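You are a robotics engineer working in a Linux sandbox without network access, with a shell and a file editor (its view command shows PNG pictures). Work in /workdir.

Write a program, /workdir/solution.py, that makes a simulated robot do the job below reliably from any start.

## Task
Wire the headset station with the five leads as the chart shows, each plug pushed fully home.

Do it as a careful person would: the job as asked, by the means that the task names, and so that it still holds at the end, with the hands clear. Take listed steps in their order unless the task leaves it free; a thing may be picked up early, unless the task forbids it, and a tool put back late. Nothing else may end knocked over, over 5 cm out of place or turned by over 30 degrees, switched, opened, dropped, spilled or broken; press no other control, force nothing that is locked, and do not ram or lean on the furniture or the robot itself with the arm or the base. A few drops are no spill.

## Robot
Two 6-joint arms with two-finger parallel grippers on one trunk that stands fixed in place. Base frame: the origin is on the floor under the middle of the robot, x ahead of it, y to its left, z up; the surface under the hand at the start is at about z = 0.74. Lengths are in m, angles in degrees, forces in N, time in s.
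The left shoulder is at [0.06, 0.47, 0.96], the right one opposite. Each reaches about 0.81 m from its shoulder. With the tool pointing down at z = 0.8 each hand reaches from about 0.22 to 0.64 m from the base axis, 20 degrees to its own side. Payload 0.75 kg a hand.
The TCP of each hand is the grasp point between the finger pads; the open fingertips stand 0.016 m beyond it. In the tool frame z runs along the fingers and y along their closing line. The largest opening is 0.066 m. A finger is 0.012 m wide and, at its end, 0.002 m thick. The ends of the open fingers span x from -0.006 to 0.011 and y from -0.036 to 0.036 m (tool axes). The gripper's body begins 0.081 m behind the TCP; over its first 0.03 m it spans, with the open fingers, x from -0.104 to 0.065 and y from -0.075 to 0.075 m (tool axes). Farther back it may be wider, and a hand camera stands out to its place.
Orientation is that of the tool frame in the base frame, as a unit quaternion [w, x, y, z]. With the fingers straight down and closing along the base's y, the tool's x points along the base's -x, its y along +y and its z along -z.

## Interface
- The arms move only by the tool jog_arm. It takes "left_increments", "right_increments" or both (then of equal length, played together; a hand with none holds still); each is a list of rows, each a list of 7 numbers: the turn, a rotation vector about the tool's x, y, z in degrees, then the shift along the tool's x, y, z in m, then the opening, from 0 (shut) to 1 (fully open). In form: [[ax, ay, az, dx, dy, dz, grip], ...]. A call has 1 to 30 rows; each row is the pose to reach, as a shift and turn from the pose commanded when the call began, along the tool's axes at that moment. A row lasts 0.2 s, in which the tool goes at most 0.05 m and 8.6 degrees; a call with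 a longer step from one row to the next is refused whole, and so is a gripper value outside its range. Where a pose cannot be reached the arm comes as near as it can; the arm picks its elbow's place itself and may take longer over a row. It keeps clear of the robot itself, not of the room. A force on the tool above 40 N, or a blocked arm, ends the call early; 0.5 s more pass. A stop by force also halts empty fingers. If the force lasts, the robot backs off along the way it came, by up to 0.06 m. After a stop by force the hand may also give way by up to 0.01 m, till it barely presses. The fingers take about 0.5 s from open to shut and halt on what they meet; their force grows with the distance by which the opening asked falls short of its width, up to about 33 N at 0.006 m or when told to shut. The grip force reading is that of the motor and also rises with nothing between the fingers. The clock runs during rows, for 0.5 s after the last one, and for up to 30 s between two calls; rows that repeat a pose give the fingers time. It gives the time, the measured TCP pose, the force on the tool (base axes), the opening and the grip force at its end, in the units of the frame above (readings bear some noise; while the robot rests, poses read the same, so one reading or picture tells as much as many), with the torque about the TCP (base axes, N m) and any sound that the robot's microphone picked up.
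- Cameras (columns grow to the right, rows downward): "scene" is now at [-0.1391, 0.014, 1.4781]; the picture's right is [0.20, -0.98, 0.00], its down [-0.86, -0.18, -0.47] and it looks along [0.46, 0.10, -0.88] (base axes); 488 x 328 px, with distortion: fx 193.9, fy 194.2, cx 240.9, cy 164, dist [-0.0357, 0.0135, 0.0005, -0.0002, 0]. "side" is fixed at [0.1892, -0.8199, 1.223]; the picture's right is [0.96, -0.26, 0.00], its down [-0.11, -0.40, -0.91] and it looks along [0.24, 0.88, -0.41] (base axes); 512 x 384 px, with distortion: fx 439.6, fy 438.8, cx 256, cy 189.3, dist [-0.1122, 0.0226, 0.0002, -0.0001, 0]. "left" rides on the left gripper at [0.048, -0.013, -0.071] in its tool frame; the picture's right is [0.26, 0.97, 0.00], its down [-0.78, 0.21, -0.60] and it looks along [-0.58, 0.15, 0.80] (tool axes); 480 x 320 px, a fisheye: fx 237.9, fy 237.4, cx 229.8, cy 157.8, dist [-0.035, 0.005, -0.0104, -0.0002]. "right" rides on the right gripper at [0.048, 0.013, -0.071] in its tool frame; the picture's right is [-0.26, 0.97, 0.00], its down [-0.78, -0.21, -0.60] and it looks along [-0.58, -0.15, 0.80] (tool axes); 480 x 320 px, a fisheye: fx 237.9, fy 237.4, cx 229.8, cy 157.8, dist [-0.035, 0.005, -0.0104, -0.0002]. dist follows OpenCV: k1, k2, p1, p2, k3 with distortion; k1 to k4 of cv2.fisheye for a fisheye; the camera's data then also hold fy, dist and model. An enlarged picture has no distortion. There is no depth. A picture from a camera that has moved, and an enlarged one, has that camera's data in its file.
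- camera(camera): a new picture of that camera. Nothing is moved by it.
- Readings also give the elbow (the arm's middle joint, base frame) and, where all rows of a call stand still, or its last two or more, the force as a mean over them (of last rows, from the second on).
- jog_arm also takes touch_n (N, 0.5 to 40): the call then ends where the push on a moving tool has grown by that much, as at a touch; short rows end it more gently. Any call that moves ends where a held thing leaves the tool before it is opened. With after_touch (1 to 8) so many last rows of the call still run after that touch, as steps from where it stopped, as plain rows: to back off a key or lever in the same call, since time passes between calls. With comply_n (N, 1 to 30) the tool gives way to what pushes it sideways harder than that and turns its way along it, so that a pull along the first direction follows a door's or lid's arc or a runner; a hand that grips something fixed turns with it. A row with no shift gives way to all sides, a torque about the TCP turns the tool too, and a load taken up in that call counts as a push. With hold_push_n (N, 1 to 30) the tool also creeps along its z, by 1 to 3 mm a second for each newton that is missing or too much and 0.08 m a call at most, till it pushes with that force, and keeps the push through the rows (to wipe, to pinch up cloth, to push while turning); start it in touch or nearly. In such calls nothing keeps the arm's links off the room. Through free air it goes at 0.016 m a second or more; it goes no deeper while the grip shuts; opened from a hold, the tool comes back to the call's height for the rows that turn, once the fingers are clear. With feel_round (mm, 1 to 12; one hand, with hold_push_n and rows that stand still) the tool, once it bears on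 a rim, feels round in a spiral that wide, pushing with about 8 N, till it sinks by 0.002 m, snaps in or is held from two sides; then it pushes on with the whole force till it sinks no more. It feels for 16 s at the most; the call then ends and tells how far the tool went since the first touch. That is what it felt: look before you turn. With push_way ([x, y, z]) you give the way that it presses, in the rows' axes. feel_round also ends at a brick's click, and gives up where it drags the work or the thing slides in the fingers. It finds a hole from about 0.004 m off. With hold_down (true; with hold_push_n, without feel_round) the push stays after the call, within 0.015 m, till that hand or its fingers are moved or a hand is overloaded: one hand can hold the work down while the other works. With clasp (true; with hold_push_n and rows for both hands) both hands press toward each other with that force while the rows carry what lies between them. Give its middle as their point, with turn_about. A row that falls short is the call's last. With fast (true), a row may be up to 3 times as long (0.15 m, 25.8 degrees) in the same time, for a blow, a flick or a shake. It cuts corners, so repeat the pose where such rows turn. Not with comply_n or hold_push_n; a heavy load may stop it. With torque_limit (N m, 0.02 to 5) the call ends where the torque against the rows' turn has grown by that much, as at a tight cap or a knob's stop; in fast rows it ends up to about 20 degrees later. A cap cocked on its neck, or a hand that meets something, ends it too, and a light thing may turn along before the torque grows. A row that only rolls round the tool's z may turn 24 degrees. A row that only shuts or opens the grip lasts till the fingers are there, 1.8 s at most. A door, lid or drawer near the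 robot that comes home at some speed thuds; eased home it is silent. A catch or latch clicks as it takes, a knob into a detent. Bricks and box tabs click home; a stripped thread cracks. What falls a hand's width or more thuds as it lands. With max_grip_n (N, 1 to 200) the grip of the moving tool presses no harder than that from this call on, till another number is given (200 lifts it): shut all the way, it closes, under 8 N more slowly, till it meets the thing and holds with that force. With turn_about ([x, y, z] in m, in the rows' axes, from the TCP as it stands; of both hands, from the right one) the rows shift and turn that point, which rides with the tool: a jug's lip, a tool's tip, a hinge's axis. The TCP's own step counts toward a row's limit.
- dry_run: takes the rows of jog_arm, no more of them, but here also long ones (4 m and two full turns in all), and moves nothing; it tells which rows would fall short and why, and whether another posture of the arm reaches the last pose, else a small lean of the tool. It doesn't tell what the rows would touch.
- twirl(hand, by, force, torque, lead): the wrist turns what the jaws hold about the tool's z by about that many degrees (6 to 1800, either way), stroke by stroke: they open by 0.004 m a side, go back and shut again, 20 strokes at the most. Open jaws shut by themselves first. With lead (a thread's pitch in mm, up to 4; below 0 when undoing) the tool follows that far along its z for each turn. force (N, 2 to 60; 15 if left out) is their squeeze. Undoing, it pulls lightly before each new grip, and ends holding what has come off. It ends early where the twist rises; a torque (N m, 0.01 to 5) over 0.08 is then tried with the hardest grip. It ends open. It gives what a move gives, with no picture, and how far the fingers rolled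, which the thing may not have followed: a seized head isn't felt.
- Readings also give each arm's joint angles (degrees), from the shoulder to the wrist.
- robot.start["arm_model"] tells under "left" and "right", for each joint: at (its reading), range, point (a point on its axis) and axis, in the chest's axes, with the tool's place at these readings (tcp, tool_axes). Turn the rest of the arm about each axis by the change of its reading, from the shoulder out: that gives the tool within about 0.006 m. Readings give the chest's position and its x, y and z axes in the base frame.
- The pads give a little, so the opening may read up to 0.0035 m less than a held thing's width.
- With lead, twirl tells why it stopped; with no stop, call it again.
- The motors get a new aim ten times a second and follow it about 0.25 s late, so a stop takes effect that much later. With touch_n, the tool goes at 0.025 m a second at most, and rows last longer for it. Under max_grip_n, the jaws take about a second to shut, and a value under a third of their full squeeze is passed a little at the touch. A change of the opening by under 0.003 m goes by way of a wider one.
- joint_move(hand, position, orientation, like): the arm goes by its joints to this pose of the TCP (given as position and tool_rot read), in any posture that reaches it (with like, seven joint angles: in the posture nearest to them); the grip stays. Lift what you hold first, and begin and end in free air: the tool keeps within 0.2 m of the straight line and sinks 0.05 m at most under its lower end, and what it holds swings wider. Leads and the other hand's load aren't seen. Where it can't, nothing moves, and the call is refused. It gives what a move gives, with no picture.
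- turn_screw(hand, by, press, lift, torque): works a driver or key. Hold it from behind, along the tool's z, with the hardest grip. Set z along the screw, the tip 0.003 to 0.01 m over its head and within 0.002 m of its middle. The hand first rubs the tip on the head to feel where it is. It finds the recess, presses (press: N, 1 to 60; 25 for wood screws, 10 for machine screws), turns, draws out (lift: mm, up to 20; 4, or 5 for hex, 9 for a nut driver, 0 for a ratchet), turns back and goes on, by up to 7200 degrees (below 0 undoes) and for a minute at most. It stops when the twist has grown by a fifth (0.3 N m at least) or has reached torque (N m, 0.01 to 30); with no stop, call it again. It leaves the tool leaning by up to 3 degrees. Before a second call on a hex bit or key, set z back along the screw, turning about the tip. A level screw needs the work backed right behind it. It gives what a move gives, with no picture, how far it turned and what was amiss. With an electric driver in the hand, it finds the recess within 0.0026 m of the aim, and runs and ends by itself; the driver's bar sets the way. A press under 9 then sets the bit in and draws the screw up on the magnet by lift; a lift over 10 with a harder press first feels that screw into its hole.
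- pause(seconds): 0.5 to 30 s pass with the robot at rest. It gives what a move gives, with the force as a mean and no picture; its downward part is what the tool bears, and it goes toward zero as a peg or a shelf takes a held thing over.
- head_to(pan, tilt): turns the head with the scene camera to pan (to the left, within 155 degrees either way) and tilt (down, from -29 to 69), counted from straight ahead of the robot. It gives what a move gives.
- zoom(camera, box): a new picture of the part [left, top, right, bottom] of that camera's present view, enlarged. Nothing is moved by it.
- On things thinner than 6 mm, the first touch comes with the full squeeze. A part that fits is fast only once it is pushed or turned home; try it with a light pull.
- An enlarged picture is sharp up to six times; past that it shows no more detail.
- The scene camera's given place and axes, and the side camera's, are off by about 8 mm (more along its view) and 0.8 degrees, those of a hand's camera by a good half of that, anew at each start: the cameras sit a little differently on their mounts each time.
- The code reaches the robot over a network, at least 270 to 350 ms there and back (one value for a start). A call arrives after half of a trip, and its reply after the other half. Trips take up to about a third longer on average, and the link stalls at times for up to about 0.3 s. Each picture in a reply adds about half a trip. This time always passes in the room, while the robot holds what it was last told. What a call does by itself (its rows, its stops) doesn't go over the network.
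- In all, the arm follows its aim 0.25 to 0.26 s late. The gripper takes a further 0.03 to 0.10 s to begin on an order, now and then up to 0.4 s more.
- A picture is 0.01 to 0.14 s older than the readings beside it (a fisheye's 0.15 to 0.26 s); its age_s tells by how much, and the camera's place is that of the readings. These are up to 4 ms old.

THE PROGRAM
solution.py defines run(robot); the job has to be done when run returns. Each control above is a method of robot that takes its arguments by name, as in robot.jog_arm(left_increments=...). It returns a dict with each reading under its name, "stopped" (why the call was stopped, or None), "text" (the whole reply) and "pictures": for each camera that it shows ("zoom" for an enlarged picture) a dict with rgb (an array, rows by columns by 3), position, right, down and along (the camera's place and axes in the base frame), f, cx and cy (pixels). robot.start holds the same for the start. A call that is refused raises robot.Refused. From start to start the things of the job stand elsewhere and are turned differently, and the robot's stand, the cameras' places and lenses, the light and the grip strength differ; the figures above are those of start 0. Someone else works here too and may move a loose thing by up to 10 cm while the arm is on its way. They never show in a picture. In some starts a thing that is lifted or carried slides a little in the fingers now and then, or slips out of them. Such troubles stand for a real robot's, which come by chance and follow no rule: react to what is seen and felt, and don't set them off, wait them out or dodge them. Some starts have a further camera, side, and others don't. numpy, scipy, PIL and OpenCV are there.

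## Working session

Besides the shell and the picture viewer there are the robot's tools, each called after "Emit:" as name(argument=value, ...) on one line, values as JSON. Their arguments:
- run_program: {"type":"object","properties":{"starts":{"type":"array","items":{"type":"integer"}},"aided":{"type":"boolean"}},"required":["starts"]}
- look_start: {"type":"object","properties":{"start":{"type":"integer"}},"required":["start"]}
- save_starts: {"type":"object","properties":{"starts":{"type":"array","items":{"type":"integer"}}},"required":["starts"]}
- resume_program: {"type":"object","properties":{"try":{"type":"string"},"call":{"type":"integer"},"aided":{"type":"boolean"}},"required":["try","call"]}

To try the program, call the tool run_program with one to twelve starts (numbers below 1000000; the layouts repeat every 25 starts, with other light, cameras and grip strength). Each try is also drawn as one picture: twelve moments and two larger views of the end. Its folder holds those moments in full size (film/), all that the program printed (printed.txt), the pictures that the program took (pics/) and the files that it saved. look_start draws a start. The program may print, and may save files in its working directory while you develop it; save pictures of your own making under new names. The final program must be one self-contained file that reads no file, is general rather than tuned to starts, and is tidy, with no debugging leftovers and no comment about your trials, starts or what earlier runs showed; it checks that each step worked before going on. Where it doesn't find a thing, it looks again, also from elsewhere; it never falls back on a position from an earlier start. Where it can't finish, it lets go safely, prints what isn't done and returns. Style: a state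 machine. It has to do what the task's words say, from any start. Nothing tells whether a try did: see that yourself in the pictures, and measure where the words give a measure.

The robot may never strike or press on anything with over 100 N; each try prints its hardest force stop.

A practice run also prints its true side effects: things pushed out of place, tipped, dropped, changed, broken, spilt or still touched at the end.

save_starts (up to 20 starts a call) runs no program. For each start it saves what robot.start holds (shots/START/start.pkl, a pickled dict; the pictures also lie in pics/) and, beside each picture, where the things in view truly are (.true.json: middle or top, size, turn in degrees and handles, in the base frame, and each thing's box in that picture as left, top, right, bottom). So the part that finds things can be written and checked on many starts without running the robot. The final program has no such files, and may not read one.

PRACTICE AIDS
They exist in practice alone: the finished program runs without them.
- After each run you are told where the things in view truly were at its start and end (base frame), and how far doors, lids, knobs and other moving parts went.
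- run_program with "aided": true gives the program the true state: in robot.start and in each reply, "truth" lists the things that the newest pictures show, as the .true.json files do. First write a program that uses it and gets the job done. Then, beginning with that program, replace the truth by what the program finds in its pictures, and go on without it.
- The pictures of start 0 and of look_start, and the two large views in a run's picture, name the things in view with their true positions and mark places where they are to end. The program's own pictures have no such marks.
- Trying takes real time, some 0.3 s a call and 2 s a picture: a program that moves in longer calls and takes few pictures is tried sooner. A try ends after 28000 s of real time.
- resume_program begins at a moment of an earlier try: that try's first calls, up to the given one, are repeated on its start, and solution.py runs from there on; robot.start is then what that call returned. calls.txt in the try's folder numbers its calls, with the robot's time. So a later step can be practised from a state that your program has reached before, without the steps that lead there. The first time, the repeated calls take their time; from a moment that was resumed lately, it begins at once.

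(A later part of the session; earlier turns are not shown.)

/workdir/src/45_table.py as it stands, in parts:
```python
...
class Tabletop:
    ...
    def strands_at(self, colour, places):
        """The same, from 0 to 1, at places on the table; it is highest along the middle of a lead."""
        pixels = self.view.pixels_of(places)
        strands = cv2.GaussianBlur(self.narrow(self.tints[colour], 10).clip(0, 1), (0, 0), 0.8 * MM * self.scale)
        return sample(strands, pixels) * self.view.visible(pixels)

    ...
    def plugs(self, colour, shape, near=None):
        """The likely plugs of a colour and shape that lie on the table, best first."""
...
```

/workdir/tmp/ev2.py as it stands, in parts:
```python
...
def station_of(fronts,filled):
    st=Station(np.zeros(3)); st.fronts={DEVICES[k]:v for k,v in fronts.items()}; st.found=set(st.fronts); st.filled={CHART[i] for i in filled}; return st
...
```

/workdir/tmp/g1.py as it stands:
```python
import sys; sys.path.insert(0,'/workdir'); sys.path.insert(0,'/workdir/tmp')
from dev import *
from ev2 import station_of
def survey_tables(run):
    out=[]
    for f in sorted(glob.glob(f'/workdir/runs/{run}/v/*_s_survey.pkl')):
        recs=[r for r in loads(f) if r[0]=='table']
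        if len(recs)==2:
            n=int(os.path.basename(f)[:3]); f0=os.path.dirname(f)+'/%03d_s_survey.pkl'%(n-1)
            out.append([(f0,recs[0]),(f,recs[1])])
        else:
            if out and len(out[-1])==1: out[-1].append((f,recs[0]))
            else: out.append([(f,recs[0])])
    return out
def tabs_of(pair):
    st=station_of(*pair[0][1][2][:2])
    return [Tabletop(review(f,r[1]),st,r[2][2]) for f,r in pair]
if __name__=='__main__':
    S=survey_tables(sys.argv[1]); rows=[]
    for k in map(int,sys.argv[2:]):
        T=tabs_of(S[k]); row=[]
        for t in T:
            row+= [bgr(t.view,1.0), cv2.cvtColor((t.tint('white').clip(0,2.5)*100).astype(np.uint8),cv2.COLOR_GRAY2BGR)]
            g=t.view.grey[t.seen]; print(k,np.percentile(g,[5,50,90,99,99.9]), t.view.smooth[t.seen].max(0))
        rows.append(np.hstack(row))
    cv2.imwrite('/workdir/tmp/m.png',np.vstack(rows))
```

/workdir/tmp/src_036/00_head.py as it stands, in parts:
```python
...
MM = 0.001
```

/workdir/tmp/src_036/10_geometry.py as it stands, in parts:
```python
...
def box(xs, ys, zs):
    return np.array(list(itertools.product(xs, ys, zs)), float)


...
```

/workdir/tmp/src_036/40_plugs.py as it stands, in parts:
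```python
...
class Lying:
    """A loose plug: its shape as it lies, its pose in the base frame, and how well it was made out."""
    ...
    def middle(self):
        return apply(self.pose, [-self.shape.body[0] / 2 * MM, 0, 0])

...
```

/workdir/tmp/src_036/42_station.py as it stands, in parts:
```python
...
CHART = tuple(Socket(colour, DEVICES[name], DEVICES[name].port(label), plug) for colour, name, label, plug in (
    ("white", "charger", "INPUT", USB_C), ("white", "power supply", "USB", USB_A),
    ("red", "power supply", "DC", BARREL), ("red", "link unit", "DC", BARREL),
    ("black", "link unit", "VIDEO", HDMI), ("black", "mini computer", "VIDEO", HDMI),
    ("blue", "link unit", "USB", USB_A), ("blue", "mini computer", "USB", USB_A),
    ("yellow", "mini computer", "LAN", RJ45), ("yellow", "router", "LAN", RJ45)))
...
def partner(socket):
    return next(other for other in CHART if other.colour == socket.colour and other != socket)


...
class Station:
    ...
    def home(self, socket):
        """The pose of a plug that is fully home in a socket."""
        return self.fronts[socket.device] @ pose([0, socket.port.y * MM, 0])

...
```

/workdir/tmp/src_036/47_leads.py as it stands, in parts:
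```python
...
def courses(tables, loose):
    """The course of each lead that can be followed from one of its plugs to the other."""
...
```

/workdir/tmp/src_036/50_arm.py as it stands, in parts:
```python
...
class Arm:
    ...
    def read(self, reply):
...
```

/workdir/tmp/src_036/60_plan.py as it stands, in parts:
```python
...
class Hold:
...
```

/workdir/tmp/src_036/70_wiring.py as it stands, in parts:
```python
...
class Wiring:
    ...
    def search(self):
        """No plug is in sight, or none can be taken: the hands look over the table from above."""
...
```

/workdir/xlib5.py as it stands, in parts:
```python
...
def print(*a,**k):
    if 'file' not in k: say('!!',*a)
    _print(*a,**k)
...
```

```bash
cd /workdir && export OMP_NUM_THREADS=1 OPENBLAS_NUM_THREADS=1
cat > tmp/trap1.py <<'EOF'
import sys; sys.path.insert(0,'/workdir/tmp')
from g1 import *
from multiprocessing import Pool
def one(run):
    T=open(f'/workdir/runs/{run}/out.txt').read(); S={int(os.path.basename(p[-1][0])[:3]):p for p in survey_tables(run) if len(p)==2}; out=[]; total=0
    for blk in re.split(r'\n(?=\[\d+ t\d+ r\d+\] survey)',T):
        g=re.search(r'\[(\d+) t\d+ r\d+\] grasp (\w+) lead, (.*?) (\w+) Hold.*?spot (None|\[.*?\]) lying \[(.*?)\] (\S+)',blk); n=re.search(r'lying (\d+) OK',blk)
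        if not g or not n: continue
        k=max([k for k in S if k<int(n[1])],default=None)
        if k is None or int(n[1])-k>4: continue
        total+=1; pair=S[k]; st=station_of(*pair[0][1][2][:2]); sock=next(s for s in CHART if str(s)==f'{g[2]} lead, {g[3]} {g[4]}')
        P=np.array(g[6].split(),float)/1000; h=math.radians(float(g[7])); mid=P-0.016*np.array([math.cos(h),math.sin(h),0])
        seated={s:Lying(s.plug,st.home(s),1.0) for s in st.filled if partner(s) in st.filled and s.colour!=sock.colour}
        ys=sorted([mid[1],st.home(sock)[1,3]])
        seated={s:l for s,l in seated.items() if any(ys[0]-0.04<st.home(e)[1,3]<ys[1]+0.04 for e in (s,partner(s))) or abs(mid[1]-l.middle[1])<0.2 and abs(mid[1]-st.home(partner(s))[1,3])<0.2}
        if not seated: continue
        tabs=tabs_of(pair); C=courses(tabs,seated)
        miss={s.colour for s in seated}-{c.colour for c in C}
        if miss: out.append(f'{run} {k} no course {miss}')
        for c in C:
            pts=c.points[:,:2]; poly=np.vstack([pts,pts[[-1,0]]+[0.06,0]]).astype(np.float32); d=cv2.pointPolygonTest(poly,tuple(mid[:2].tolist()),True)*1000
            ly=np.mean([l.middle[1] for l in c.plugs.values()]); beyond=ys[0]<ly<ys[1]
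            near=(c.points[:,None]+box((-4.5,0,4.5),(-4.5,0,4.5),[0])*MM); touch=np.max([t.strands_at(sock.colour,near) for t in tabs],axis=0).max(axis=1)
            if d>-8 or beyond and touch.max()>0.5: out.append(f'{run} {k} call {g[1]} {sock.colour} {"direct" if g[5]=="None" else "relay"} in {c.colour} d {d:.0f} beyond {beyond} touch {touch.max():.2f} {"POP" if "pop" in blk else ""}')
    return total,out
if __name__=='__main__':
    runs=[f.split('/')[-1] for pat in sys.argv[1].split(',') for f in sorted(glob.glob('/workdir/runs/'+pat)) if os.path.exists(f+'/out.txt')]
    n=0
    with Pool(2) as p:
        for total,out in p.imap(one,runs):
            n+=total
            for o in out: print(o,flush=True)
    print(n,'picks',len(runs),'runs')
EOF
time python3 tmp/trap1.py '036_*,031_*,026_*,025_*'
```

```text
036_start1017 64 call 241 black relay in blue d -198 beyond True touch 0.59 
036_start1017 75 call 290 black direct in blue d 34 beyond True touch 1.00 
036_start1029 107 call 429 blue direct in black d -7 beyond False touch 0.91 
036_start1029 114 call 458 blue direct in black d -144 beyond True touch 1.00 
036_start1074 121 call 467 blue direct in black d -170 beyond True touch 1.00 
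036_start1074 136 call 551 blue direct in black d 32 beyond False touch 0.98 
036_start111 46 call 180 black relay in red d -47 beyond True touch 0.72 
036_start111 75 call 299 blue direct in red d -25 beyond True touch 1.00 
036_start111 86 call 342 white relay in yellow d 25 beyond False touch 0.76 POP
036_start111 183 call 649 blue direct in black d 63 beyond False touch 0.99 
036_start111 190 call 675 blue direct in black d 27 beyond False touch 0.98 
036_start111 195 call 687 blue direct in black d 23 beyond False touch 0.99 
036_start112 64 call 238 black relay in blue d -145 beyond True touch 0.61 
036_start112 75 call 286 black direct in blue d 42 beyond False touch 1.00 
036_start114 66 call 242 black direct in blue d -139 beyond True touch 0.67 
036_start119 64 call 240 black relay in blue d -173 beyond True touch 0.70 
031_start36 87 call 329 blue direct in black d 23 beyond False touch 1.00 
031_start49 121 call 466 blue direct in black d -166 beyond True touch 1.00 
031_start52 92 call 345 black direct in blue d -132 beyond True touch 0.70 
031_start52 97 call 360 black relay in blue d -156 beyond True touch 0.68 
031_start52 109 call 406 black direct in blue d -3 beyond True touch 1.00 
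031_start52 114 call 418 black direct in blue d 12 beyond True touch 0.93 POP
031_start52 129 call 468 blue direct in black d 13 beyond True touch 1.00 POP
031_start52 147 call 530 black relay in blue d 22 beyond True touch 1.00 
031_start52 152 call 545 black direct in blue d 32 beyond True touch 1.00 
031_start73 113 call 426 blue direct in black d 12 beyond False touch 1.00 
031_start77 102 call 369 black direct in blue d -113 beyond True touch 0.55 
031_start77 112 call 400 black direct in blue d -55 beyond True touch 0.57 
031_start77 125 call 455 red relay in black d -6 beyond False touch 0.55 
031_start98 125 call 480 blue direct in black d 11 beyond False touch 1.00 
026_start17 68 call 251 black relay in blue d -164 beyond True touch 0.67 
026_start17 79 call 297 black direct in blue d -20 beyond True touch 1.00 
026_start17 97 call 370 red direct in blue d -16 beyond True touch 1.00 
026_start18 102 call 387 blue direct in black d 41 beyond True touch 1.00 
026_start18 109 call 414 blue direct in black d -204 beyond True touch 1.00 
026_start19 64 call 229 black relay in blue d -183 beyond True touch 0.55 
026_start19 68 call 241 black relay in blue d -185 beyond True touch 0.51 
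026_start21 94 call 353 blue direct in black d 44 beyond False touch 1.00 
026_start23 112 no course {'white'}
025_start11 28 call 99 black relay in red d -63 beyond True touch 1.00 
025_start11 50 call 189 black relay in red d -18 beyond True touch 0.98 
025_start11 61 call 233 black direct in red d -29 beyond True touch 1.00 
025_start11 68 call 263 blue relay in red d -107 beyond True touch 0.71 
025_start11 72 call 280 blue direct in black d 51 beyond False touch 1.00 
025_start11 79 call 305 blue direct in red d -2 beyond False touch 0.82 
025_start11 94 call 356 white relay in yellow d -6 beyond False touch 1.00 
025_start12 64 call 231 black relay in blue d -164 beyond True touch 0.50 
025_start12 75 call 274 black direct in blue d 38 beyond False touch 1.00 
025_start4 115 call 427 blue direct in red d -43 beyond True touch 0.91 
025_start4 122 call 454 blue direct in black d 51 beyond False touch 1.00 
025_start9 66 call 248 black relay in blue d -177 beyond True touch 0.67 
025_start9 77 call 293 black direct in blue d -21 beyond True touch 1.00 
654 picks 35 runs
real	0m34.677s
user	1m0.146s
sys	0m1.642s
```

```bash
cd /workdir && cat exp.py; cat mkexp.sh; python3 - <<'EOF'
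import re,glob,collections
C=collections.Counter()
for f in glob.glob('/workdir/runs/036_*/out.txt'):
    T=open(f).read(); sock=None
    for blk in re.split(r'\n(?=\[\d+ t)',T):
        m=re.match(r'\[(\d+) t\d+ r\d+\] (\w+) ?(\w*)',blk)
        if m and m[2]=='grasp': sock=m[3]
        if m and m[2]=='push' and 'snap' in blk:
            s=int(re.search(r'>> (\d+) jog_arm.*snap',blk)[1]); tips=[int(x) for x in re.findall(r'tip (\d+) \[\s*[0-9]',blk)]
            C[sock,s-min(tips)]+=1
print(sorted(C.items()))
EOF
grep -A14 "\] push" runs/036_start112/out.txt | sed -n 1,30p | cut -c1-150
```

```text
def run(robot):
    W=Wiring(begin(robot)); traced(W,W.calibrate,lambda W,n:n=='survey' and sum(W.setbacks.values())>=14)
cat src/*.py xlib5.py exp.py > solution.py
[(('black', 2), 11), (('black', 3), 13), (('blue', 2), 16), (('blue', 3), 10), (('red', 2), 9), (('red', 3), 11), (('red', 4), 4), (('white', 2), 12), (('white', 3), 8), (('white', 4), 5), (('yellow', 2), 15), (('yellow', 3), 11)]
[70 t213 r400] push 
       tip 71 [-1.6 -0.6  1.9] F [ 1.8 -0.2 -0.7]
       tip 72 [ 2.8 -0.6  1.2] F [-2.4  0.5 -1.3]
       tip 73 [ 4.5 -0.1  0. ] F [-0.7  0.6 -0.7]
       tip 74 [10.4 -0.1 -0.3] F [-10.8   0.6  -0.5]
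   >> 75 jog_arm None ['heard: snap']
       tip 75 [14.4  0.1  0.1] F [-15.1  -0.6  -8.4]
[76 t228 r410] release 
[79 t234 r413] survey 
[82 t238 r416] choose 
     loose white USB-C(352 81 24 1.00) USB-A(376 39 30 0.98)
     loose yellow RJ45(374 -154 60 0.98)
     loose black HDMI(402 168 18 0.93) HDMI(414 123 12 0.92)
     loose red barrel(384 -393 18 1.00) barrel(379 -444 -30 1.00)
     loose blue USB-A(443 332 -6 1.00) USB-A(437 285 -12 1.00)
--
[97 t286 r495] push 
       tip 98 [-1.4  0.6  2.2] F [3.  2.2 0.9]
       tip 100 [-1.4 -1.1  0.4] F [ 3.4  1.4 -1.7]
       tip 101 [1.9 0.1 0.3] F [-0.1  1.5 -2.1]
       tip 102 [4.  0.1 0.2] F [-5.4 -2.  -1.9]
   >> 103 jog_arm None ['heard: snap']
       tip 103 [12.6  0.4  0.3] F [-5.3  3.  -3.3]
[104 t303 r507] release 
[107 t309 r511] survey 
[110 t313 r515] choose 
     loose white USB-C(352 81 24 1.00) USB-A(375 38 24 0.99)
     loose black HDMI(403 170 12 0.94) HDMI(414 123 12 0.92)
     loose red barrel(384 -393 18 1.00) barrel(379 -444 -30 1.00)
     loose blue USB-A(443 332 -6 1.00) USB-A(437 285 -12 1.00)
```

```bash
cd /workdir; wc -l src/*.py; cat src/00_head.py; cat src/70_wiring.py
```

```text
    22 src/00_head.py
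    78 src/10_geometry.py
    78 src/15_kinematics.py
   190 src/20_view.py
    27 src/25_glyphs.py
   175 src/30_faces.py
    39 src/35_hand.py
   132 src/40_plugs.py
   107 src/42_station.py
   238 src/45_table.py
   101 src/47_leads.py
   143 src/50_arm.py
    68 src/55_cameras.py
   203 src/60_plan.py
   612 src/70_wiring.py
     2 src/90_run.py
  2215 total
"""Wires the headset station: five leads, ten plugs, each pushed home till it snaps.

The head finds the row of devices and the loose plugs. The hand cameras measure sockets and plugs by fitting
models of their edges to the pictures. The class Wiring, at the end, is the state machine that does the job.
"""

import contextlib
import functools
import itertools
import math
import re
from collections import Counter
from dataclasses import dataclass, replace

import cv2
import numpy as np
from scipy import sparse
from scipy.spatial.transform import Rotation

MM = 0.001


# ---------------------------------------------------------------------------------------------
# The job, as a state machine: each state returns the next one
# ---------------------------------------------------------------------------------------------

CRUISE = 0.86             # height of an empty hand's TCP on its way
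CARRY = 0.812             # the same with a plug
PARTINGS = 12             # moves that may be spent on parting hooked leads
PATIENCE = 12             # setbacks before a socket is given up
MOST_FAULTS = 6           # refused calls and the like, before the job is given up
NUDGES = ((0, 0), (0, 1.2), (1.6, 0), (0, -1.6), (-1.6, 0))     # outward and up, in mm, push after push
FORCES = (8, 13, 18, 23, 28)      # N, one after the other till the plug snaps home
LOOSE_GAP = 2.2           # mm between a plug's body and the front from which it is not fully home


def parking(side):
    return aim([0.25, 0.45 * SIDE[side], 1.0], 0, 10)


class Wiring:
    def __init__(self, robot):
        self.robot = robot
        self.hands = {side: Hand(robot, side) for side in SIDE}
        self.head = self.station = self.planner = None
        self.setbacks = Counter()                 # for each socket
        self.relays = Counter()                   # for each socket: how often its plug was put down on the way
        self.evictions = Counter()                # and how often it has made way for another lead
        self.misses = Counter()                   # and how often in a row it could not be found or taken
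        self.begun = set()                        # colours
        self.mirages = []                         # plugs that a hand has looked for in vain
        self.unchecked = set()                    # filled sockets that are yet to be looked at
        self.socket = self.lying = self.plan = None
        self.make_way = ()                        # the leads whose loops the plug is to be put clear of
        self.partings = PARTINGS                  # what is left of them
        self.step = None                          # by which the plug is to be moved, to part two leads
        self.held = None                          # the pose of the plug in the tool frame
        self.sighted = None                       # which hand has last measured which socket
        self.changes = self.pushes = 0            # of plan, and with the plug now held
        self.faults = 0

    def run(self):
        state = self.calibrate
        while state is not None and self.faults < MOST_FAULTS + 2:
            try:
                state = state()
            except (self.robot.Refused, ValueError, cv2.error) as fault:
                print(f"Fault in state {state.__name__}: {fault}")
                self.faults += 1
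                state = self.recover
        for socket in CHART:
            if self.station is None or socket not in self.station.filled:
                print(f"Not done: {socket}.")

    # ----- helpers

    @property
    def hand(self):
        return self.hands[self.plan.hold.side]

    def park(self, *sides):
        for side in sides:
            hand = self.hands[side]
            if distance(hand.pose, parking(side)) > 0.03:
                hand.travel(parking(side), CRUISE, 0.045)

    def use(self, side):
        """One hand, with the other out of its way."""
        self.park(*(other for other in SIDE if other != side))
        return self.hands[side]

    def setback(self, what):
        self.setbacks[self.socket] += 1
        print(f"{self.socket}: {what}")

    def miss(self, what):
        self.setback(what)
        self.misses[self.socket] += 1

    def open_sockets(self, colour=None):
        return [socket for socket in CHART if socket not in self.station.filled and socket.device in self.station.found
                and self.setbacks[socket] < PATIENCE and colour in (None, socket.colour)]

    def loose_plugs(self, colour):
        """For the open sockets of one lead, the plugs that the latest views of the table show for them."""
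        def likeliest(plug):
            views = itertools.product(self.planner.tables, plug.shapes())
            return distinct([lying for table, shape in views for lying in table.plugs(colour, shape)
                             if all(lying.apart(mirage) > 12 * MM for mirage in self.mirages)])[:4]

        ends = self.open_sockets(colour)
        seen = {plug: likeliest(plug) for plug in {socket.plug for socket in ends}}
        pairings = [{socket: lying for socket, lying in zip(ends, choice) if lying}
                    for choice in itertools.product(*(seen[socket.plug] + [None] for socket in ends))]
        best = max((pairing for pairing in pairings if len(distinct(pairing.values())) == len(pairing)),
                   key=lambda pairing: sum(lying.score for lying in pairing.values()))
        return dict(zip(best, sorted(best.values(), key=lambda lying: -lying.middle[1]))) if len(seen) == 1 else best

    def open_colours(self):
        return [colour for colour in COLOURS if self.open_sockets(colour)]

    def all_loose(self):
        return {socket: lying for colour in self.open_colours() for socket, lying in self.loose_plugs(colour).items()}

    def make_plan(self, socket, lying, picks, make_way, keep=None):
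        """The best plan for a plug that lies there, or None. A plan to keep wins where it is nearly as good."""
        if self.step is not None:
            return self.planner.relay(lying.shape, picks, *self.planner.stepped(lying, self.step))
        plans = self.planner.plans(socket, lying, picks, make_way)
        for plan in plans:
            kept = keep is not None and (plan.hold.side, plan.spot is None) == (keep.hold.side, keep.spot is None)
            plan.cost += (plan.spot is not None) * (0.6 + self.relays[socket]) - 0.5 * kept
        return min(plans, key=lambda plan: plan.cost, default=None)

    def see_front(self, hand, device, port, sure, size):
        """Looks at a port and measures the front it is in. Returns the view and the fit, None if there is none."""
        front = self.station.fronts[device]
        view = hand.look(apply(front, [0, port.y * MM, 0.004]), size)
        seated = [inverse(view.pose) @ self.station.home(socket)
                  for socket in self.station.filled if socket.device == device]
        with view.hiding([apply(home, box(*envelope(HDMI).T)) for home in seated], view.f / 60):
            fit = fit_face(view, device, port, inverse(view.pose) @ front, sure)
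        if fit is not None:
            at_port = [0, port.y * MM, 0]
            self.station.shift(device, apply(hand.set_square(fit, front), at_port) - apply(front, at_port))
            view.pose = hand.pose @ hand.mount
        return view, fit

    def see_lying(self, shapes, size, within):
        """Measures the plug near where it is thought to lie. Returns what the view shows of the table, or None."""
        colour, thought = self.socket.colour, self.lying
        table = Tabletop(self.hand.look(thought.middle, size), self.station, 0.2)

        def rank(lying):
            return lying.score - 5 * lying.apart(thought) - 20 * max(lying.apart(thought) - within, 0)

        guesses = [thought] if len(shapes) == 1 else []
        for shape in shapes:
            likely = table.plugs(colour, shape, thought.middle)
            guesses += sorted((lying for lying in likely if lying.apart(thought) < within + 0.02), key=rank)[-3:]
        found = table.measure(colour, guesses, rank) if guesses else None
        if found is None or found.score < 0.5:
            return None
        self.lying = found
        return table

    def see_socket(self):
        """Measures the socket past the plug in the fingers. Returns the view."""
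        socket, hand = self.socket, self.hand
        view = hand.look(apply(hand.pose @ self.held, [-0.004, 0, 0]), 170)
        plug = [apply(inverse(hand.mount) @ self.held, solid) for solid in plug_solids(socket.plug)]
        with view.hiding(plug, view.f / 70):
            place = fit_port(view, socket.device, socket.port, inverse(view.pose) @ self.station.fronts[socket.device])
        if place is not None:
            self.station.shift(socket.device, apply(view.pose, place) - self.station.home(socket)[:3, 3])
        return view

    def tip(self):
        """The end of the held plug, in mm: into the socket, to its left, and above it."""
        plug = inverse(self.station.home(self.socket)) @ self.hand.pose @ self.held
        return apply(plug, [self.socket.plug.tip[0] * MM, 0, 0]) / MM

    def workable(self, held):
        """The plug's pose in the fingers, swivelled by as little as the arm needs to bring it home; or None."""
        socket, end = self.socket, ahead(self.socket.plug.tip[0])
        for pitch in (0, -2, 2, -4, 4):
            option = held @ end @ pose(rotation=turn("y", pitch)) @ inverse(end)
            tool = self.station.home(socket) @ ahead(1) @ inverse(option)
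            if self.planner.pose_cost(self.hand.side, tool, socket.plug.body[1] + 10, socket) < math.inf:
                return option
        return None

    def draw_back(self, depth):
        """Takes the held plug straight back, till its end is no deeper than that."""
        excess = self.tip()[0] - depth
        if excess > 2:
            self.hand.move(pose(-excess * MM * self.station.home(self.socket)[:3, 0]) @ self.hand.pose, 0.004, False)

    def tool_for(self, depth, left=0.0, above=0.0):
        """The tool's pose that puts the end of the held plug there."""
        offset = np.array([depth - self.socket.plug.tip[0], left, above]) * MM
        return self.station.home(self.socket) @ pose(offset) @ inverse(self.held)

    def let_go(self):
        """Opens the fingers a little and lifts them clear."""
        hand = self.hand
        hand.grip(max(hand.opening, hand.width + 9 * MM))
        hand.move(up(22) @ hand.pose @ up(-12), 0.008, False)
        self.held = None

    def fumble(self, what):
        """A grasp has failed: another hold is to be preferred there."""
        self.miss(what)
        self.planner.failed.append((self.lying, self.plan.hold))
        self.let_go()
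        return self.survey

    # ----- states

    def calibrate(self):
        """Each hand finds out where its camera sits, from a view of its fingers against the table."""
        for side, hand in self.hands.items():
            hand.opening = FULL_OPENING
            hand.swing_to(parking(side))
            for x, y in ((0.31, 0.42), (0.36, 0.47), (0.33, 0.3)):
                hand.travel(aim([x, y * SIDE[side], 0.84], 0, -5), CRUISE)
                view = hand.look(hand.pose[:3, 3], 300)
                view.hidden[:] = 0
                mount = fit_mount(view, hand.mount, hand.width)
                if mount is not None:
                    hand.mount = mount
                    break
            self.park(side)
        return self.find_devices

    def find_devices(self):
        """The head finds the row; the hands measure each front in it."""
        for pan, tilt in ((0, 48), (0, 42), (12, 52), (-12, 52)):
            self.head = Head(self.robot, pan, tilt)
            middle = find_link_unit(self.head.wide)
            if middle is not None:
                break
        else:
            return self.finish
        self.station = Station(middle)
        self.planner = Planner(self.station)
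        link, row = DEVICES["link unit"], list(DEVICES.values())
        for device in [row[index] for index in ((2, 1, 0, 3, 4) if middle[1] > 0 else (2, 3, 4, 1, 0))] * 2:
            port = device.ports[len(device.ports) // 2]
            for shift in ((0, 0, 0), (-0.02, 0.03, 0.01), (-0.02, -0.03, 0.01), (-0.04, 0, 0.03)):
                if device not in self.station.found:
                    target = apply(self.station.fronts[device], [-0.01, port.y * MM, 0.01])
                    side, tool = self.planner.viewpoint(target + shift)
                    hand = self.use(side)
                    hand.travel(tool, CRUISE)
                    self.see_front(hand, device, port, False, 250)
        if link in self.station.found:
            self.station.straighten()
            self.head.align(middle, apply(self.station.fronts[link], case(link).mean(axis=0)))
        return self.survey

    def survey(self):
        """With both hands out of the picture, the head looks over the table."""
        popped = any("pop" in hand.heard for hand in self.hands.values())
        for hand in self.hands.values():
            hand.heard.clear()
        if popped:
            self.unchecked |= self.station.filled
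        if popped or not self.open_sockets():
            return self.inspect
        self.park(*SIDE)
        y = self.station.fronts[DEVICES["link unit"]][1, 3]
        views = [self.head.look([0.41, y + shift, TABLE], 0.62) for shift in (0.24, -0.24)]
        self.planner.tables = [Tabletop(view, self.station, 0.275) for view in views]
        return self.choose if self.partings is None else self.part

    def part(self):
        """Before the wiring begins, leads that are hooked through each other are parted, plug by plug."""
        loose, tables = self.all_loose(), self.planner.tables
        moves = [parting(*pair) for pair in itertools.combinations(courses(tables, loose), 2)]
        for socket, step in filter(None, moves):
            self.socket, self.step, self.lying, self.changes = socket, step, loose[socket], 0
            self.plan = self.make_plan(socket, self.lying, self.planner.picks(self.lying, tables), ())
            if self.plan is not None and self.misses[socket] < 3 and self.partings > 0:
                self.partings -= 1
                return self.sight_socket
        self.partings = self.step = None
        for record in (self.setbacks, self.relays, self.misses, self.begun):
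            record.clear()
        return self.choose

    def choose(self):
        """Picks the next plug: one of the lead whose turn it is, or one that this lead's loop would cover."""
< truncated lines 312-354 >
...e - 30 * stretch.apart(thought))
        hand.opening = 0.018
        hand.move(up(10) @ thought.pose @ hold.tool(STRETCH), 0.006)
        hand.move(up(-5) @ thought.pose @ hold.tool(STRETCH), 0.003, False)
        hand.grip(0, 5)
        if 0.8 * MM < hand.width < 7 * MM:
            raised = up(5) @ hand.pose
            drawn = pose(-0.07 * thought.pose[:3, 0]) @ raised
            hand.follow(line(hand.pose, raised, 0.003) + line(raised, drawn, 0.008), False)
            self.mirages = []
        self.let_go()
        return self.survey

    def search(self):
        """No plug is in sight, or none can be taken: the hands look over the table from above."""
        self.miss("no plug to be had in the views so far")
        if self.setbacks[self.socket] % 2 == 0:
            self.mirages = []
        middle = self.station.fronts[DEVICES["link unit"]][1, 3]
        self.planner.tables = []
        for y in middle + np.arange(0.39, -0.4, -0.13):
            hand = self.use("left" if y > 0 else "right")
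            hand.opening = FULL_OPENING
            hand.travel(aim([0.33 + 0.04 * (self.setbacks[self.socket] % 3), y, 0.92], 0, 0), CRUISE)
            self.planner.tables.append(Tabletop(hand.look([0.37, y, TABLE], 290), self.station, 0.2))
        return self.choose if self.open_sockets() else self.inspect

    def sight_socket(self):
        """The open hand measures the socket from the posture in which it will bring the plug."""
        socket, hold = self.socket, self.plan.hold
        hand = self.use(hold.side)
        if self.plan.spot is not None or self.sighted == (hold.side, socket):
            return self.sight_plug
        hand.opening = 0.05
        for shift in ((-0.035, 0, 0.022), (-0.05, 0, 0.04)):
            hand.travel(pose(shift) @ self.station.home(socket) @ hold.tool(socket.plug), CRUISE)
            if any(self.see_front(hand, socket.device, socket.port, sure, 200)[1] for sure in (True, False)):
                self.sighted = (hold.side, socket)
                return self.sight_plug
        self.setback("the socket can't be made out")
        return self.survey

    def sight_plug(self):
        """From above the plug the hand measures how it lies, and the plan is made again for that."""
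        hand, sighted_for = self.hand, self.socket if self.plan.spot is None else None
        steepness = (12, 0, 21)[self.setbacks[self.socket] % 3]
        above = up(70) @ levelled(self.lying.pose)
        tools = {tilt: above @ Hold(hand.side, tilt, 0.55).tool(self.lying.shape) for tilt in TILTS}
        costs = {tilt: self.planner.pose_cost(hand.side, tool, 60) + abs(tilt - steepness) / 20
                 for tilt, tool in tools.items()}
        hand.opening = 0.06
        hand.travel(tools[min(costs, key=costs.get)], CRUISE)
        ends = self.open_sockets(self.socket.colour) + [self.socket]
        sockets = {shape: socket for socket in ends for shape in socket.plug.shapes()}
        table = self.see_lying(list(sockets), 240, 0.11 if self.step is None else 0.02)
        if table is None:
            self.mirages.append(self.lying)
            self.miss("no such plug where it seemed to lie")
            return self.survey
        self.socket = sockets[self.lying.shape]
        picks = self.planner.picks(self.lying, [table])
        plan = self.make_plan(self.socket, self.lying, picks, self.make_way, self.plan)
        if plan is None:
            self.miss("the plug can't be reached")
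            return self.survey
        self.plan = plan
        if plan.hold.side == hand.side and (plan.spot is not None or self.socket == sighted_for):
            return self.grasp
        self.changes += 1
        if self.changes < 3:
            return self.sight_socket
        self.miss("no plan holds from one look to the next")
        return self.survey

    def grasp(self):
        """A last look from close above; then the fingers go down on both sides of the plug and shut."""
        shape, hand, hold = self.lying.shape, self.hand, self.plan.hold
        hand.opening = (shape.body[1] + 26) * MM
        above = up(27) @ levelled(self.lying.pose) @ Hold(hold.side, hold.tilt, max(hold.back, 0.55)).tool(shape)
        if distance(hand.pose, above) > 0.08 or np.abs(backward(hold.side, above) - hand.joints).max() > 35:
            hand.travel(above, CRUISE)
        else:
            hand.move(above, 0.012)
        direction = self.lying.pose[:3, 0]
        table = self.see_lying([shape], 170, 0.02)
        if table is None or direction @ self.lying.pose[:3, 0] < 0.7:
            return self.fumble("the plug is no longer to be seen")
        (right, _), (left, _) = finger_gaps(table, self.lying, hold.back)
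        hand.opening = (right + left) * MM
        goal = self.lying.pose @ pose([0, (left - right) / 2 * MM, 0]) @ hold.tool(shape)
        high, low = (pose(height * MM * self.lying.pose[:3, 2]) @ goal for height in (17, 11))
        for _ in range(2):
            hand.follow(line(hand.pose, high, 0.006) + line(high, low, 0.003))
            if abs((inverse(low) @ hand.pose)[1, 3]) < 2.2 * MM:
                break
        for _ in range(2):
            hand.move(goal, 0.004, False)
            if (hand.pose - goal)[2, 3] < 1.2 * MM:
                break
        if (hand.pose - goal)[2, 3] > 7 * MM:
            return self.fumble("the fingers don't get down beside the plug")
        held = squared(inverse(hand.pose) @ self.lying.pose)
        hand.grip(0, 5)
        width = hand.width / MM + 1
        felt = min(self.socket.plug.shapes(), key=lambda shape: abs(shape.body[1] - width)) if hold.back < 1 else shape
        if not (abs(felt.body[1] - width) < 1.3 if hold.back < 1 else 1.8 < width < 10):
            return self.fumble("the fingers have not shut on the plug alone")
        if felt != shape:
            self.lying.shape = felt
            self.plan = self.make_plan(self.socket, self.lying, {hold: 0}, self.make_way) or self.plan
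        if not self.make_way:
            self.begun.add(self.socket.colour)
        self.held, self.pushes, self.misses[self.socket] = held, 0, 0
        return self.lift

    def lift(self):
        """Draws the plug back from under what may lie on it and from the devices, and raises it."""
        hand = self.hand
        raised = up(5) @ hand.pose
        drawn = pose(-0.03 * levelled(raised @ self.held)[:3, 0]) @ raised
        if self.planner.pose_cost(hand.side, drawn, 20) == math.inf:
            drawn = raised
        in_lane = up(12) @ pose([min(self.station.lane() - (drawn @ self.held)[0, 3], 0), 0, 0]) @ drawn
        hand.follow(line(hand.pose, raised, 0.003) + line(raised, drawn, 0.008) + line(drawn, in_lane, 0.01), False)
        return self.carry if self.plan.spot is None else self.put_down

    def put_down(self):
        """Carries the plug to its spot on the table and lets it go there."""
        hand, tool = self.hand, self.plan.spot @ self.plan.hold.tool(self.lying.shape)
        hand.travel(up(12) @ tool, CARRY, 0.022)
        hand.move(up(1.5) @ tool, 0.003, False)
        self.let_go()
        (self.evictions if self.make_way else self.relays)[self.socket] += 1
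        self.setbacks[self.socket] += self.relays[self.socket] > 2
        self.mirages = []
        return self.survey

    def carry(self):
        """Brings the plug before its socket."""
        self.hand.travel(self.tool_for(-40, 0, 4), CARRY, 0.022)
        return self.align

    def align(self):
        """The camera measures the plug in the fingers from a little way off, and the socket from closer."""
        socket, hand = self.socket, self.hand
        self.draw_back(-36)
        hand.settle()
        hand.move(self.tool_for(-24), 0.004)
        if abs(hand.width / MM + 1 - socket.plug.body[1]) > 2.5:
            self.setback("the plug has slipped in the fingers")
            if hand.width > 2 * MM:
                return self.give_back
            self.let_go()
            return self.survey
        view = self.see_socket()
        with view.hiding([apply(inverse(view.pose) @ self.station.home(socket), port_marks(socket.port))], 2):
            fit = fit_held(view, socket.plug, inverse(hand.mount), self.held)
        held = self.workable(self.held if fit is None else hand.mount @ fit.pose)
        if held is None or fit is None and self.pushes > 0:
            self.setback("the plug has swivelled in the fingers")
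            return self.give_back
        self.held = held
        marks = apply(self.station.fronts[socket.device], face_edges(socket.device).points)

        def in_sight(left):
            return view.visible(view.project(apply(inverse(self.tool_for(-11, left) @ hand.mount), marks))).sum()

        hand.move(self.tool_for(-11, max((0, 4, -4, 8, -8), key=lambda left: min(in_sight(left), 90))), 0.003)
        self.see_socket()
        return self.push

    def push(self):
        """Enters the tip lightly; if it goes in, pushes on till the plug snaps, and then once more against its stop."""
        hand, length = self.hand, self.socket.plug.tip[0]
        outward, above = NUDGES[self.pushes]
        offset = np.array([(outward + 1.6 * math.sin(math.radians(hand.joints[0]))) * SIDE[hand.side], above + 1.2])
        self.pushes += 1
        for left_over in (2, 1, 0):
            hand.move(self.tool_for(-2, *offset), 0.003)
            if not left_over or np.linalg.norm(self.tip()[1:] - offset) < 1:
                break
            hand.move(self.tool_for(-13, *offset), 0.004)
        depths, heard = [], len(hand.heard)

        def latched():
            return hand.heard[heard:][-1:] == ["snap"]

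        for depth in (4.5, 7):
            hand.move(self.tool_for(depth, *offset), 0.002, False)
            depths.append(self.tip()[0])
        if depths[1] > 2.5 or depths[1] - depths[0] > 0.8:
            entry = self.tip()[1:]
            for newtons in FORCES:
                drift, snapped = self.tip()[1:] - entry, latched()
                if hand.adrift or np.linalg.norm(drift) >= 4:
                    break
                hand.press(self.tool_for(length, *(entry - drift)), self.station.home(self.socket), newtons)
                if snapped:
                    break
        if latched():
            return self.release
        if self.pushes < len(NUDGES):
            return self.align
        self.setback("the plug doesn't go in")
        self.planner.refused.append((self.socket, self.plan.hold))
        return self.give_back

    def give_back(self):
        """The plug is put down, to be taken anew."""
        socket, hand, planner = self.socket, self.hand, self.planner
        self.draw_back(-45)
        self.lying, self.sighted = Lying(socket.plug, hand.pose @ self.held, 1.0), None
        spots, costs = planner.spots(socket, self.lying)
        onward = planner.onward(socket, spots, planner.seatings(socket))
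        plan = planner.relay(socket.plug, {self.plan.hold: 0}, spots, costs + onward)
        self.plan = plan or Plan(0, self.plan.hold, spots[costs.argmin()])
        return self.put_down

    def release(self):
        """Eases the push and lets the seated plug go."""
        self.hand.follow([ahead(1) @ self.hand.pose], False)
        self.let_go()
        self.station.filled.add(self.socket)
        self.unchecked = set(self.station.filled)
        self.mirages = []
        return self.survey

    def inspect(self):
        """Looks, at one socket after the other, whether the plug's body lies against the front."""
        if not self.unchecked:
            return self.survey if self.open_sockets() else self.finish
        socket = self.socket = max(self.unchecked, key=lambda socket: self.station.home(socket)[1, 3])
        self.unchecked.remove(socket)
        gaps, bare = [], 0
        for shift in ((0, 0, 0), (-0.01, 0.02, 0.005), (-0.01, -0.02, 0.005), (-0.02, 0, 0.01)):
            side, tool = self.planner.viewpoint(apply(self.station.home(socket), [0.005, 0, -0.008]) + shift)
            hand = self.use(side)
            hand.opening = 0.06
            hand.travel(tool, CRUISE - 0.03)
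            view, face = self.see_front(hand, socket.device, socket.port, True, 190)
            if face is None:
                continue
            if hole_shows(view, socket.device, socket.port, face.pose):
                bare += 1
                if bare < 2:
                    continue
                self.setback("the plug has come out of its socket")
                self.station.filled.remove(socket)
                return self.inspect
            gap = seated_gap(view, socket.plug, face.pose @ pose([0, socket.port.y * MM, 0]))
            if gap is not None and gap < LOOSE_GAP:
                return self.inspect
            if gap is not None and face.share > 0.8:
                gaps.append(gap)
        if len(gaps) < 2:
            print(f"{socket}: the plug has snapped home, but can't be made out")
            return self.inspect
        self.lying = Lying(socket.plug, self.station.home(socket) @ ahead(-np.median(gaps)), 1.0)
        return self.take_out

    def take_out(self):
        """Grips a plug that is not fully home, to draw it out and push it in anew."""
        socket, seatings = self.socket, self.planner.seatings(self.socket)
        self.setback("the plug is not fully home")
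        if self.setbacks[socket] >= PATIENCE or not seatings:
            self.station.filled.remove(socket)
            return self.inspect
        self.plan = Plan(0, min(seatings, key=lambda hold: seatings[hold] + hold.cost), None)
        hand, tool = self.use(self.plan.hold.side), self.plan.hold.tool(socket.plug)
        in_socket = inverse(self.station.home(socket)) @ self.lying.pose
        hand.opening = 0.05
        hand.travel(pose([-0.02, 0, 0.035]) @ self.lying.pose @ tool, CRUISE)
        self.see_front(hand, socket.device, socket.port, True, 200)
        placed = self.station.home(socket) @ in_socket
        hand.opening = (socket.plug.body[1] + 12) * MM
        goal = placed @ tool
        hand.follow(line(hand.pose, up(20) @ goal, 0.008) + line(up(20) @ goal, goal, 0.004), False)
        self.held, self.pushes, self.make_way = squared(inverse(hand.pose) @ placed), 0, ()
        hand.grip(0, 5)
        self.station.filled.remove(socket)
        return self.align

    def recover(self):
        """After a fault, what is held is set down where it is, and the work is taken up afresh."""
        if self.held is not None:
            self.draw_back(-45)
            lowest = apply(self.hand.pose @ self.held, box(*envelope(self.socket.plug).T))[:, 2].min()
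            self.hand.move(pose([0, 0, TABLE + 2 * MM - lowest]) @ self.hand.pose, 0.004, False)
            self.let_go()
        if self.faults >= MOST_FAULTS:
            return self.finish
        return self.survey if self.station is not None and self.station.found else self.calibrate

    def finish(self):
        """Takes the hands clear."""
        self.park(*SIDE)
        return None
```

```bash
cd /workdir; sed -n 283,335p src/70_wiring.py; cat src/47_leads.py
```

```text
        def trouble(socket):
            plan, other = plans.get(socket), loose.get(partner(socket))
            if plan is None:
                return math.inf
            goal = plan.spot if wanted[socket] else self.station.home(socket)
            ys = sorted([loose[socket].middle[1], goal[1, 3]])
            crosses = other is not None and ys[0] < other.middle[1] < ys[1]
            return min(plan.cost, 1 + plan.cost / 3) + 2 * crosses + 0.7 * self.setbacks[socket]

        socket = self.socket = min(wanted, key=trouble)
        self.lying, self.plan, self.make_way, self.changes = loose.get(socket), plans.get(socket), wanted[socket], 0
        if self.misses[socket] >= (1 if self.plan is None else 3):
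            return self.tug
        return self.search if self.plan is None else self.sight_socket

    def tug(self):
        """A plug that can't be had is drawn into the open by its lead."""
        self.setback("the plug is to be drawn out by its lead")
        self.misses[self.socket] = 0
        found = self.planner.tugging(self.socket, self.lying)
        if found is None:
            return self.choose
        thought, hold = found
        hand, self.plan = self.use(hold.side), Plan(0, hold, None)
        self.planner.failed.append(found)
        hand.opening = 0.05
        for height, size in ((70, 240), (27, 170)):
            hand.travel(up(height) @ thought.pose @ hold.tool(STRETCH), CRUISE if height > 50 else 0)
            seen = Tabletop(hand.look(thought.middle, size), self.station, 0.2).stretches(self.socket.colour)
            if not seen:
                return self.survey
            thought = max(seen, key=lambda stretch: stretch.score - 30 * stretch.apart(thought))
        hand.opening = 0.018
        hand.move(up(10) @ thought.pose @ hold.tool(STRETCH), 0.006)
        hand.move(up(-5) @ thought.pose @ hold.tool(STRETCH), 0.003, False)
        hand.grip(0, 5)
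        if 0.8 * MM < hand.width < 7 * MM:
            raised = up(5) @ hand.pose
            drawn = pose(-0.07 * thought.pose[:3, 0]) @ raised
            hand.follow(line(hand.pose, raised, 0.003) + line(raised, drawn, 0.008), False)
            self.mirages = []
        self.let_go()
        return self.survey

    def search(self):
        """No plug is in sight, or none can be taken: the hands look over the table from above."""
        self.miss("no plug to be had in the views so far")
        if self.setbacks[self.socket] % 2 == 0:
            self.mirages = []
        middle = self.station.fronts[DEVICES["link unit"]][1, 3]
        self.planner.tables = []
        for y in middle + np.arange(0.39, -0.4, -0.13):
            hand = self.use("left" if y > 0 else "right")
# ---------------------------------------------------------------------------------------------
# Following the leads, to find those that are hooked through each other
# ---------------------------------------------------------------------------------------------

GRID = 1.5 * MM
PLATFORM_EDGE = 0.222     # nearer to the robot than this, the head can't see the table
ELBOW_ROOM = 0.042        # between the middles of plugs that are put down side by side


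@dataclass
class Course:
    """A loose lead: its plugs, the points that it runs through, and how plainly it shows at each."""
    colour: str
    plugs: dict
    points: np.ndarray
    plain: np.ndarray


def cheapest_way(cost, start, end):
    """The flat indices of the cheapest way through a grid of costs, from one cell to another."""
    index, steps = np.arange(cost.size).reshape(cost.shape), []
    for one, other, length in ((index[1:], index[:-1], 1), (index[:, 1:], index[:, :-1], 1),
                               (index[1:, 1:], index[:-1, :-1], 1.41), (index[1:, :-1], index[:-1, 1:], 1.41)):
        steps.append(np.stack([length * (cost.flat[one] + cost.flat[other]), one, other]).reshape(3, -1))
    weights, *cells = np.hstack(steps)
    graph = sparse.csr_matrix((weights, np.array(cells, int)), (cost.size, cost.size))
    _, onward = sparse.csgraph.dijkstra(graph, False, end, True)
    way = [start]
    while way[-1] != end:
        way.append(onward[way[-1]])
    return way


def courses(tables, loose):
    """The course of each lead that can be followed from one of its plugs to the other."""
    ys = [lying.middle[1] for lying in loose.values()] or [0]
    places = np.dstack(np.meshgrid(np.arange(PLATFORM_EDGE - 0.004, 0.54, GRID),
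                                   np.arange(min(ys) - 0.15, max(ys) + 0.15, GRID), TABLE + 3 * MM))
    plain = {colour: np.max([table.strands_at(colour, places) for table in tables], axis=0)
             for colour in tables[0].tints}
    plain = {colour: np.minimum(own / max(np.percentile(own, 99.8), 0.25), 1) for colour, own in plain.items()}
    bare, found = 1 - np.max(list(plain.values()), axis=0), []
    for colour, own in plain.items():
        plugs = {socket: lying for socket, lying in loose.items() if socket.colour == colour}
        if len(plugs) < 2:
            continue
        ends = [levelled(lying.pose @ ahead(-lying.shape.body[0] - BOOT[0])) for lying in plugs.values()]
        along, across, _ = np.moveaxis(apply(inverse(levelled(np.mean(ends, axis=0))), places), -1, 0)
        short_cut = (along > -0.07) & (np.abs(across) < GRID)
        cost = np.where(places[..., 0] < PLATFORM_EDGE, 4, 1 + (1 - own) ** 2 * (14 + 60 * bare)) + 1000 * short_cut
        way = cheapest_way(cost, *(np.linalg.norm(places - end[:3, 3], axis=2).argmin() for end in ends))
        course = Course(colour, plugs, places.reshape(-1, 3)[way], own.flat[way])
        if np.linalg.norm(np.diff(course.points, axis=0), axis=1).sum() < 0.5 and course.plain.mean() > 0.5:
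            found.append(course)
    return found


def crossings(one, other):
    """Where two leads cross, each place with the colour that lies on top there. White shows poorly in shade."""
    apart = np.linalg.norm(one.points[:, None] - other.points, axis=2)
    count, labels = cv2.connectedComponents((apart < 1.5 * GRID).astype(np.uint8))
    found = []
    for label in range(1, count):
        indices = np.nonzero(labels == label)
        plain = {course.colour: course.plain[own].min() for course, own in zip((one, other), indices)}
        if min(plain.values()) < 0.4:
            top = max(plain, key=lambda colour: plain[colour] + 0.5 * (colour == "white"))
            found.append((one.points[indices[0]].mean(axis=0), top))
    return found


def parting(one, other):
    """For leads that are hooked through each other, the next move: a plug's socket, and its step; else None.

    Their four plugs fan out from the crossings. Of the two inner ones, the upper is lifted over the lower,
    once for each crossing. Before that, room is made between the lower and the outer one beyond it.
    """
    crossed, plugs = crossings(one, other), one.plugs | other.plugs
    if len(crossed) != 1 and len({top for _, top in crossed}) < 2:
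        return None
    centre = np.mean([place for place, _ in crossed], axis=0)
    spokes = {socket: complex(*(lying.middle - centre)[:2]) for socket, lying in plugs.items()}
    fan = sorted(plugs, key=lambda socket: np.angle(spokes[socket]))
    if fan[1].colour == fan[2].colour:
        return None
    inner = np.array([plugs[socket].middle for socket in fan[1:3]])
    _, top = min(crossed, key=lambda crossing: np.linalg.norm(inner - crossing[0], axis=1).sum())
    _, upper, lower, outer = fan if fan[1].colour == top else fan[::-1]
    radius, slots = (abs(spokes[lower]) + abs(spokes[outer])) / 2, min(len(crossed), 2) + 1
    if radius < 0.07:
        return None
    span, gap = (np.angle(spokes[socket] / spokes[outer]) for socket in (upper, lower))
    room = min(ELBOW_ROOM / radius, abs(span) / (slots + 1)) * np.sign(span)
    if abs(room) * radius < 0.7 * ELBOW_ROOM:
        socket, swing = outer, span - (slots + 1) * ELBOW_ROOM / radius * np.sign(span)
    elif gap / room < slots - 0.5:
        socket, swing = lower, slots * room
    else:
        socket, swing = upper, gap * (slots - 1) / slots
    bearing = turn("z", math.degrees(np.angle(spokes[outer]) + swing))
    return socket, pose((centre + radius * bearing[:, 0] - plugs[socket].middle) * [1, 1, 0], bearing)
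```

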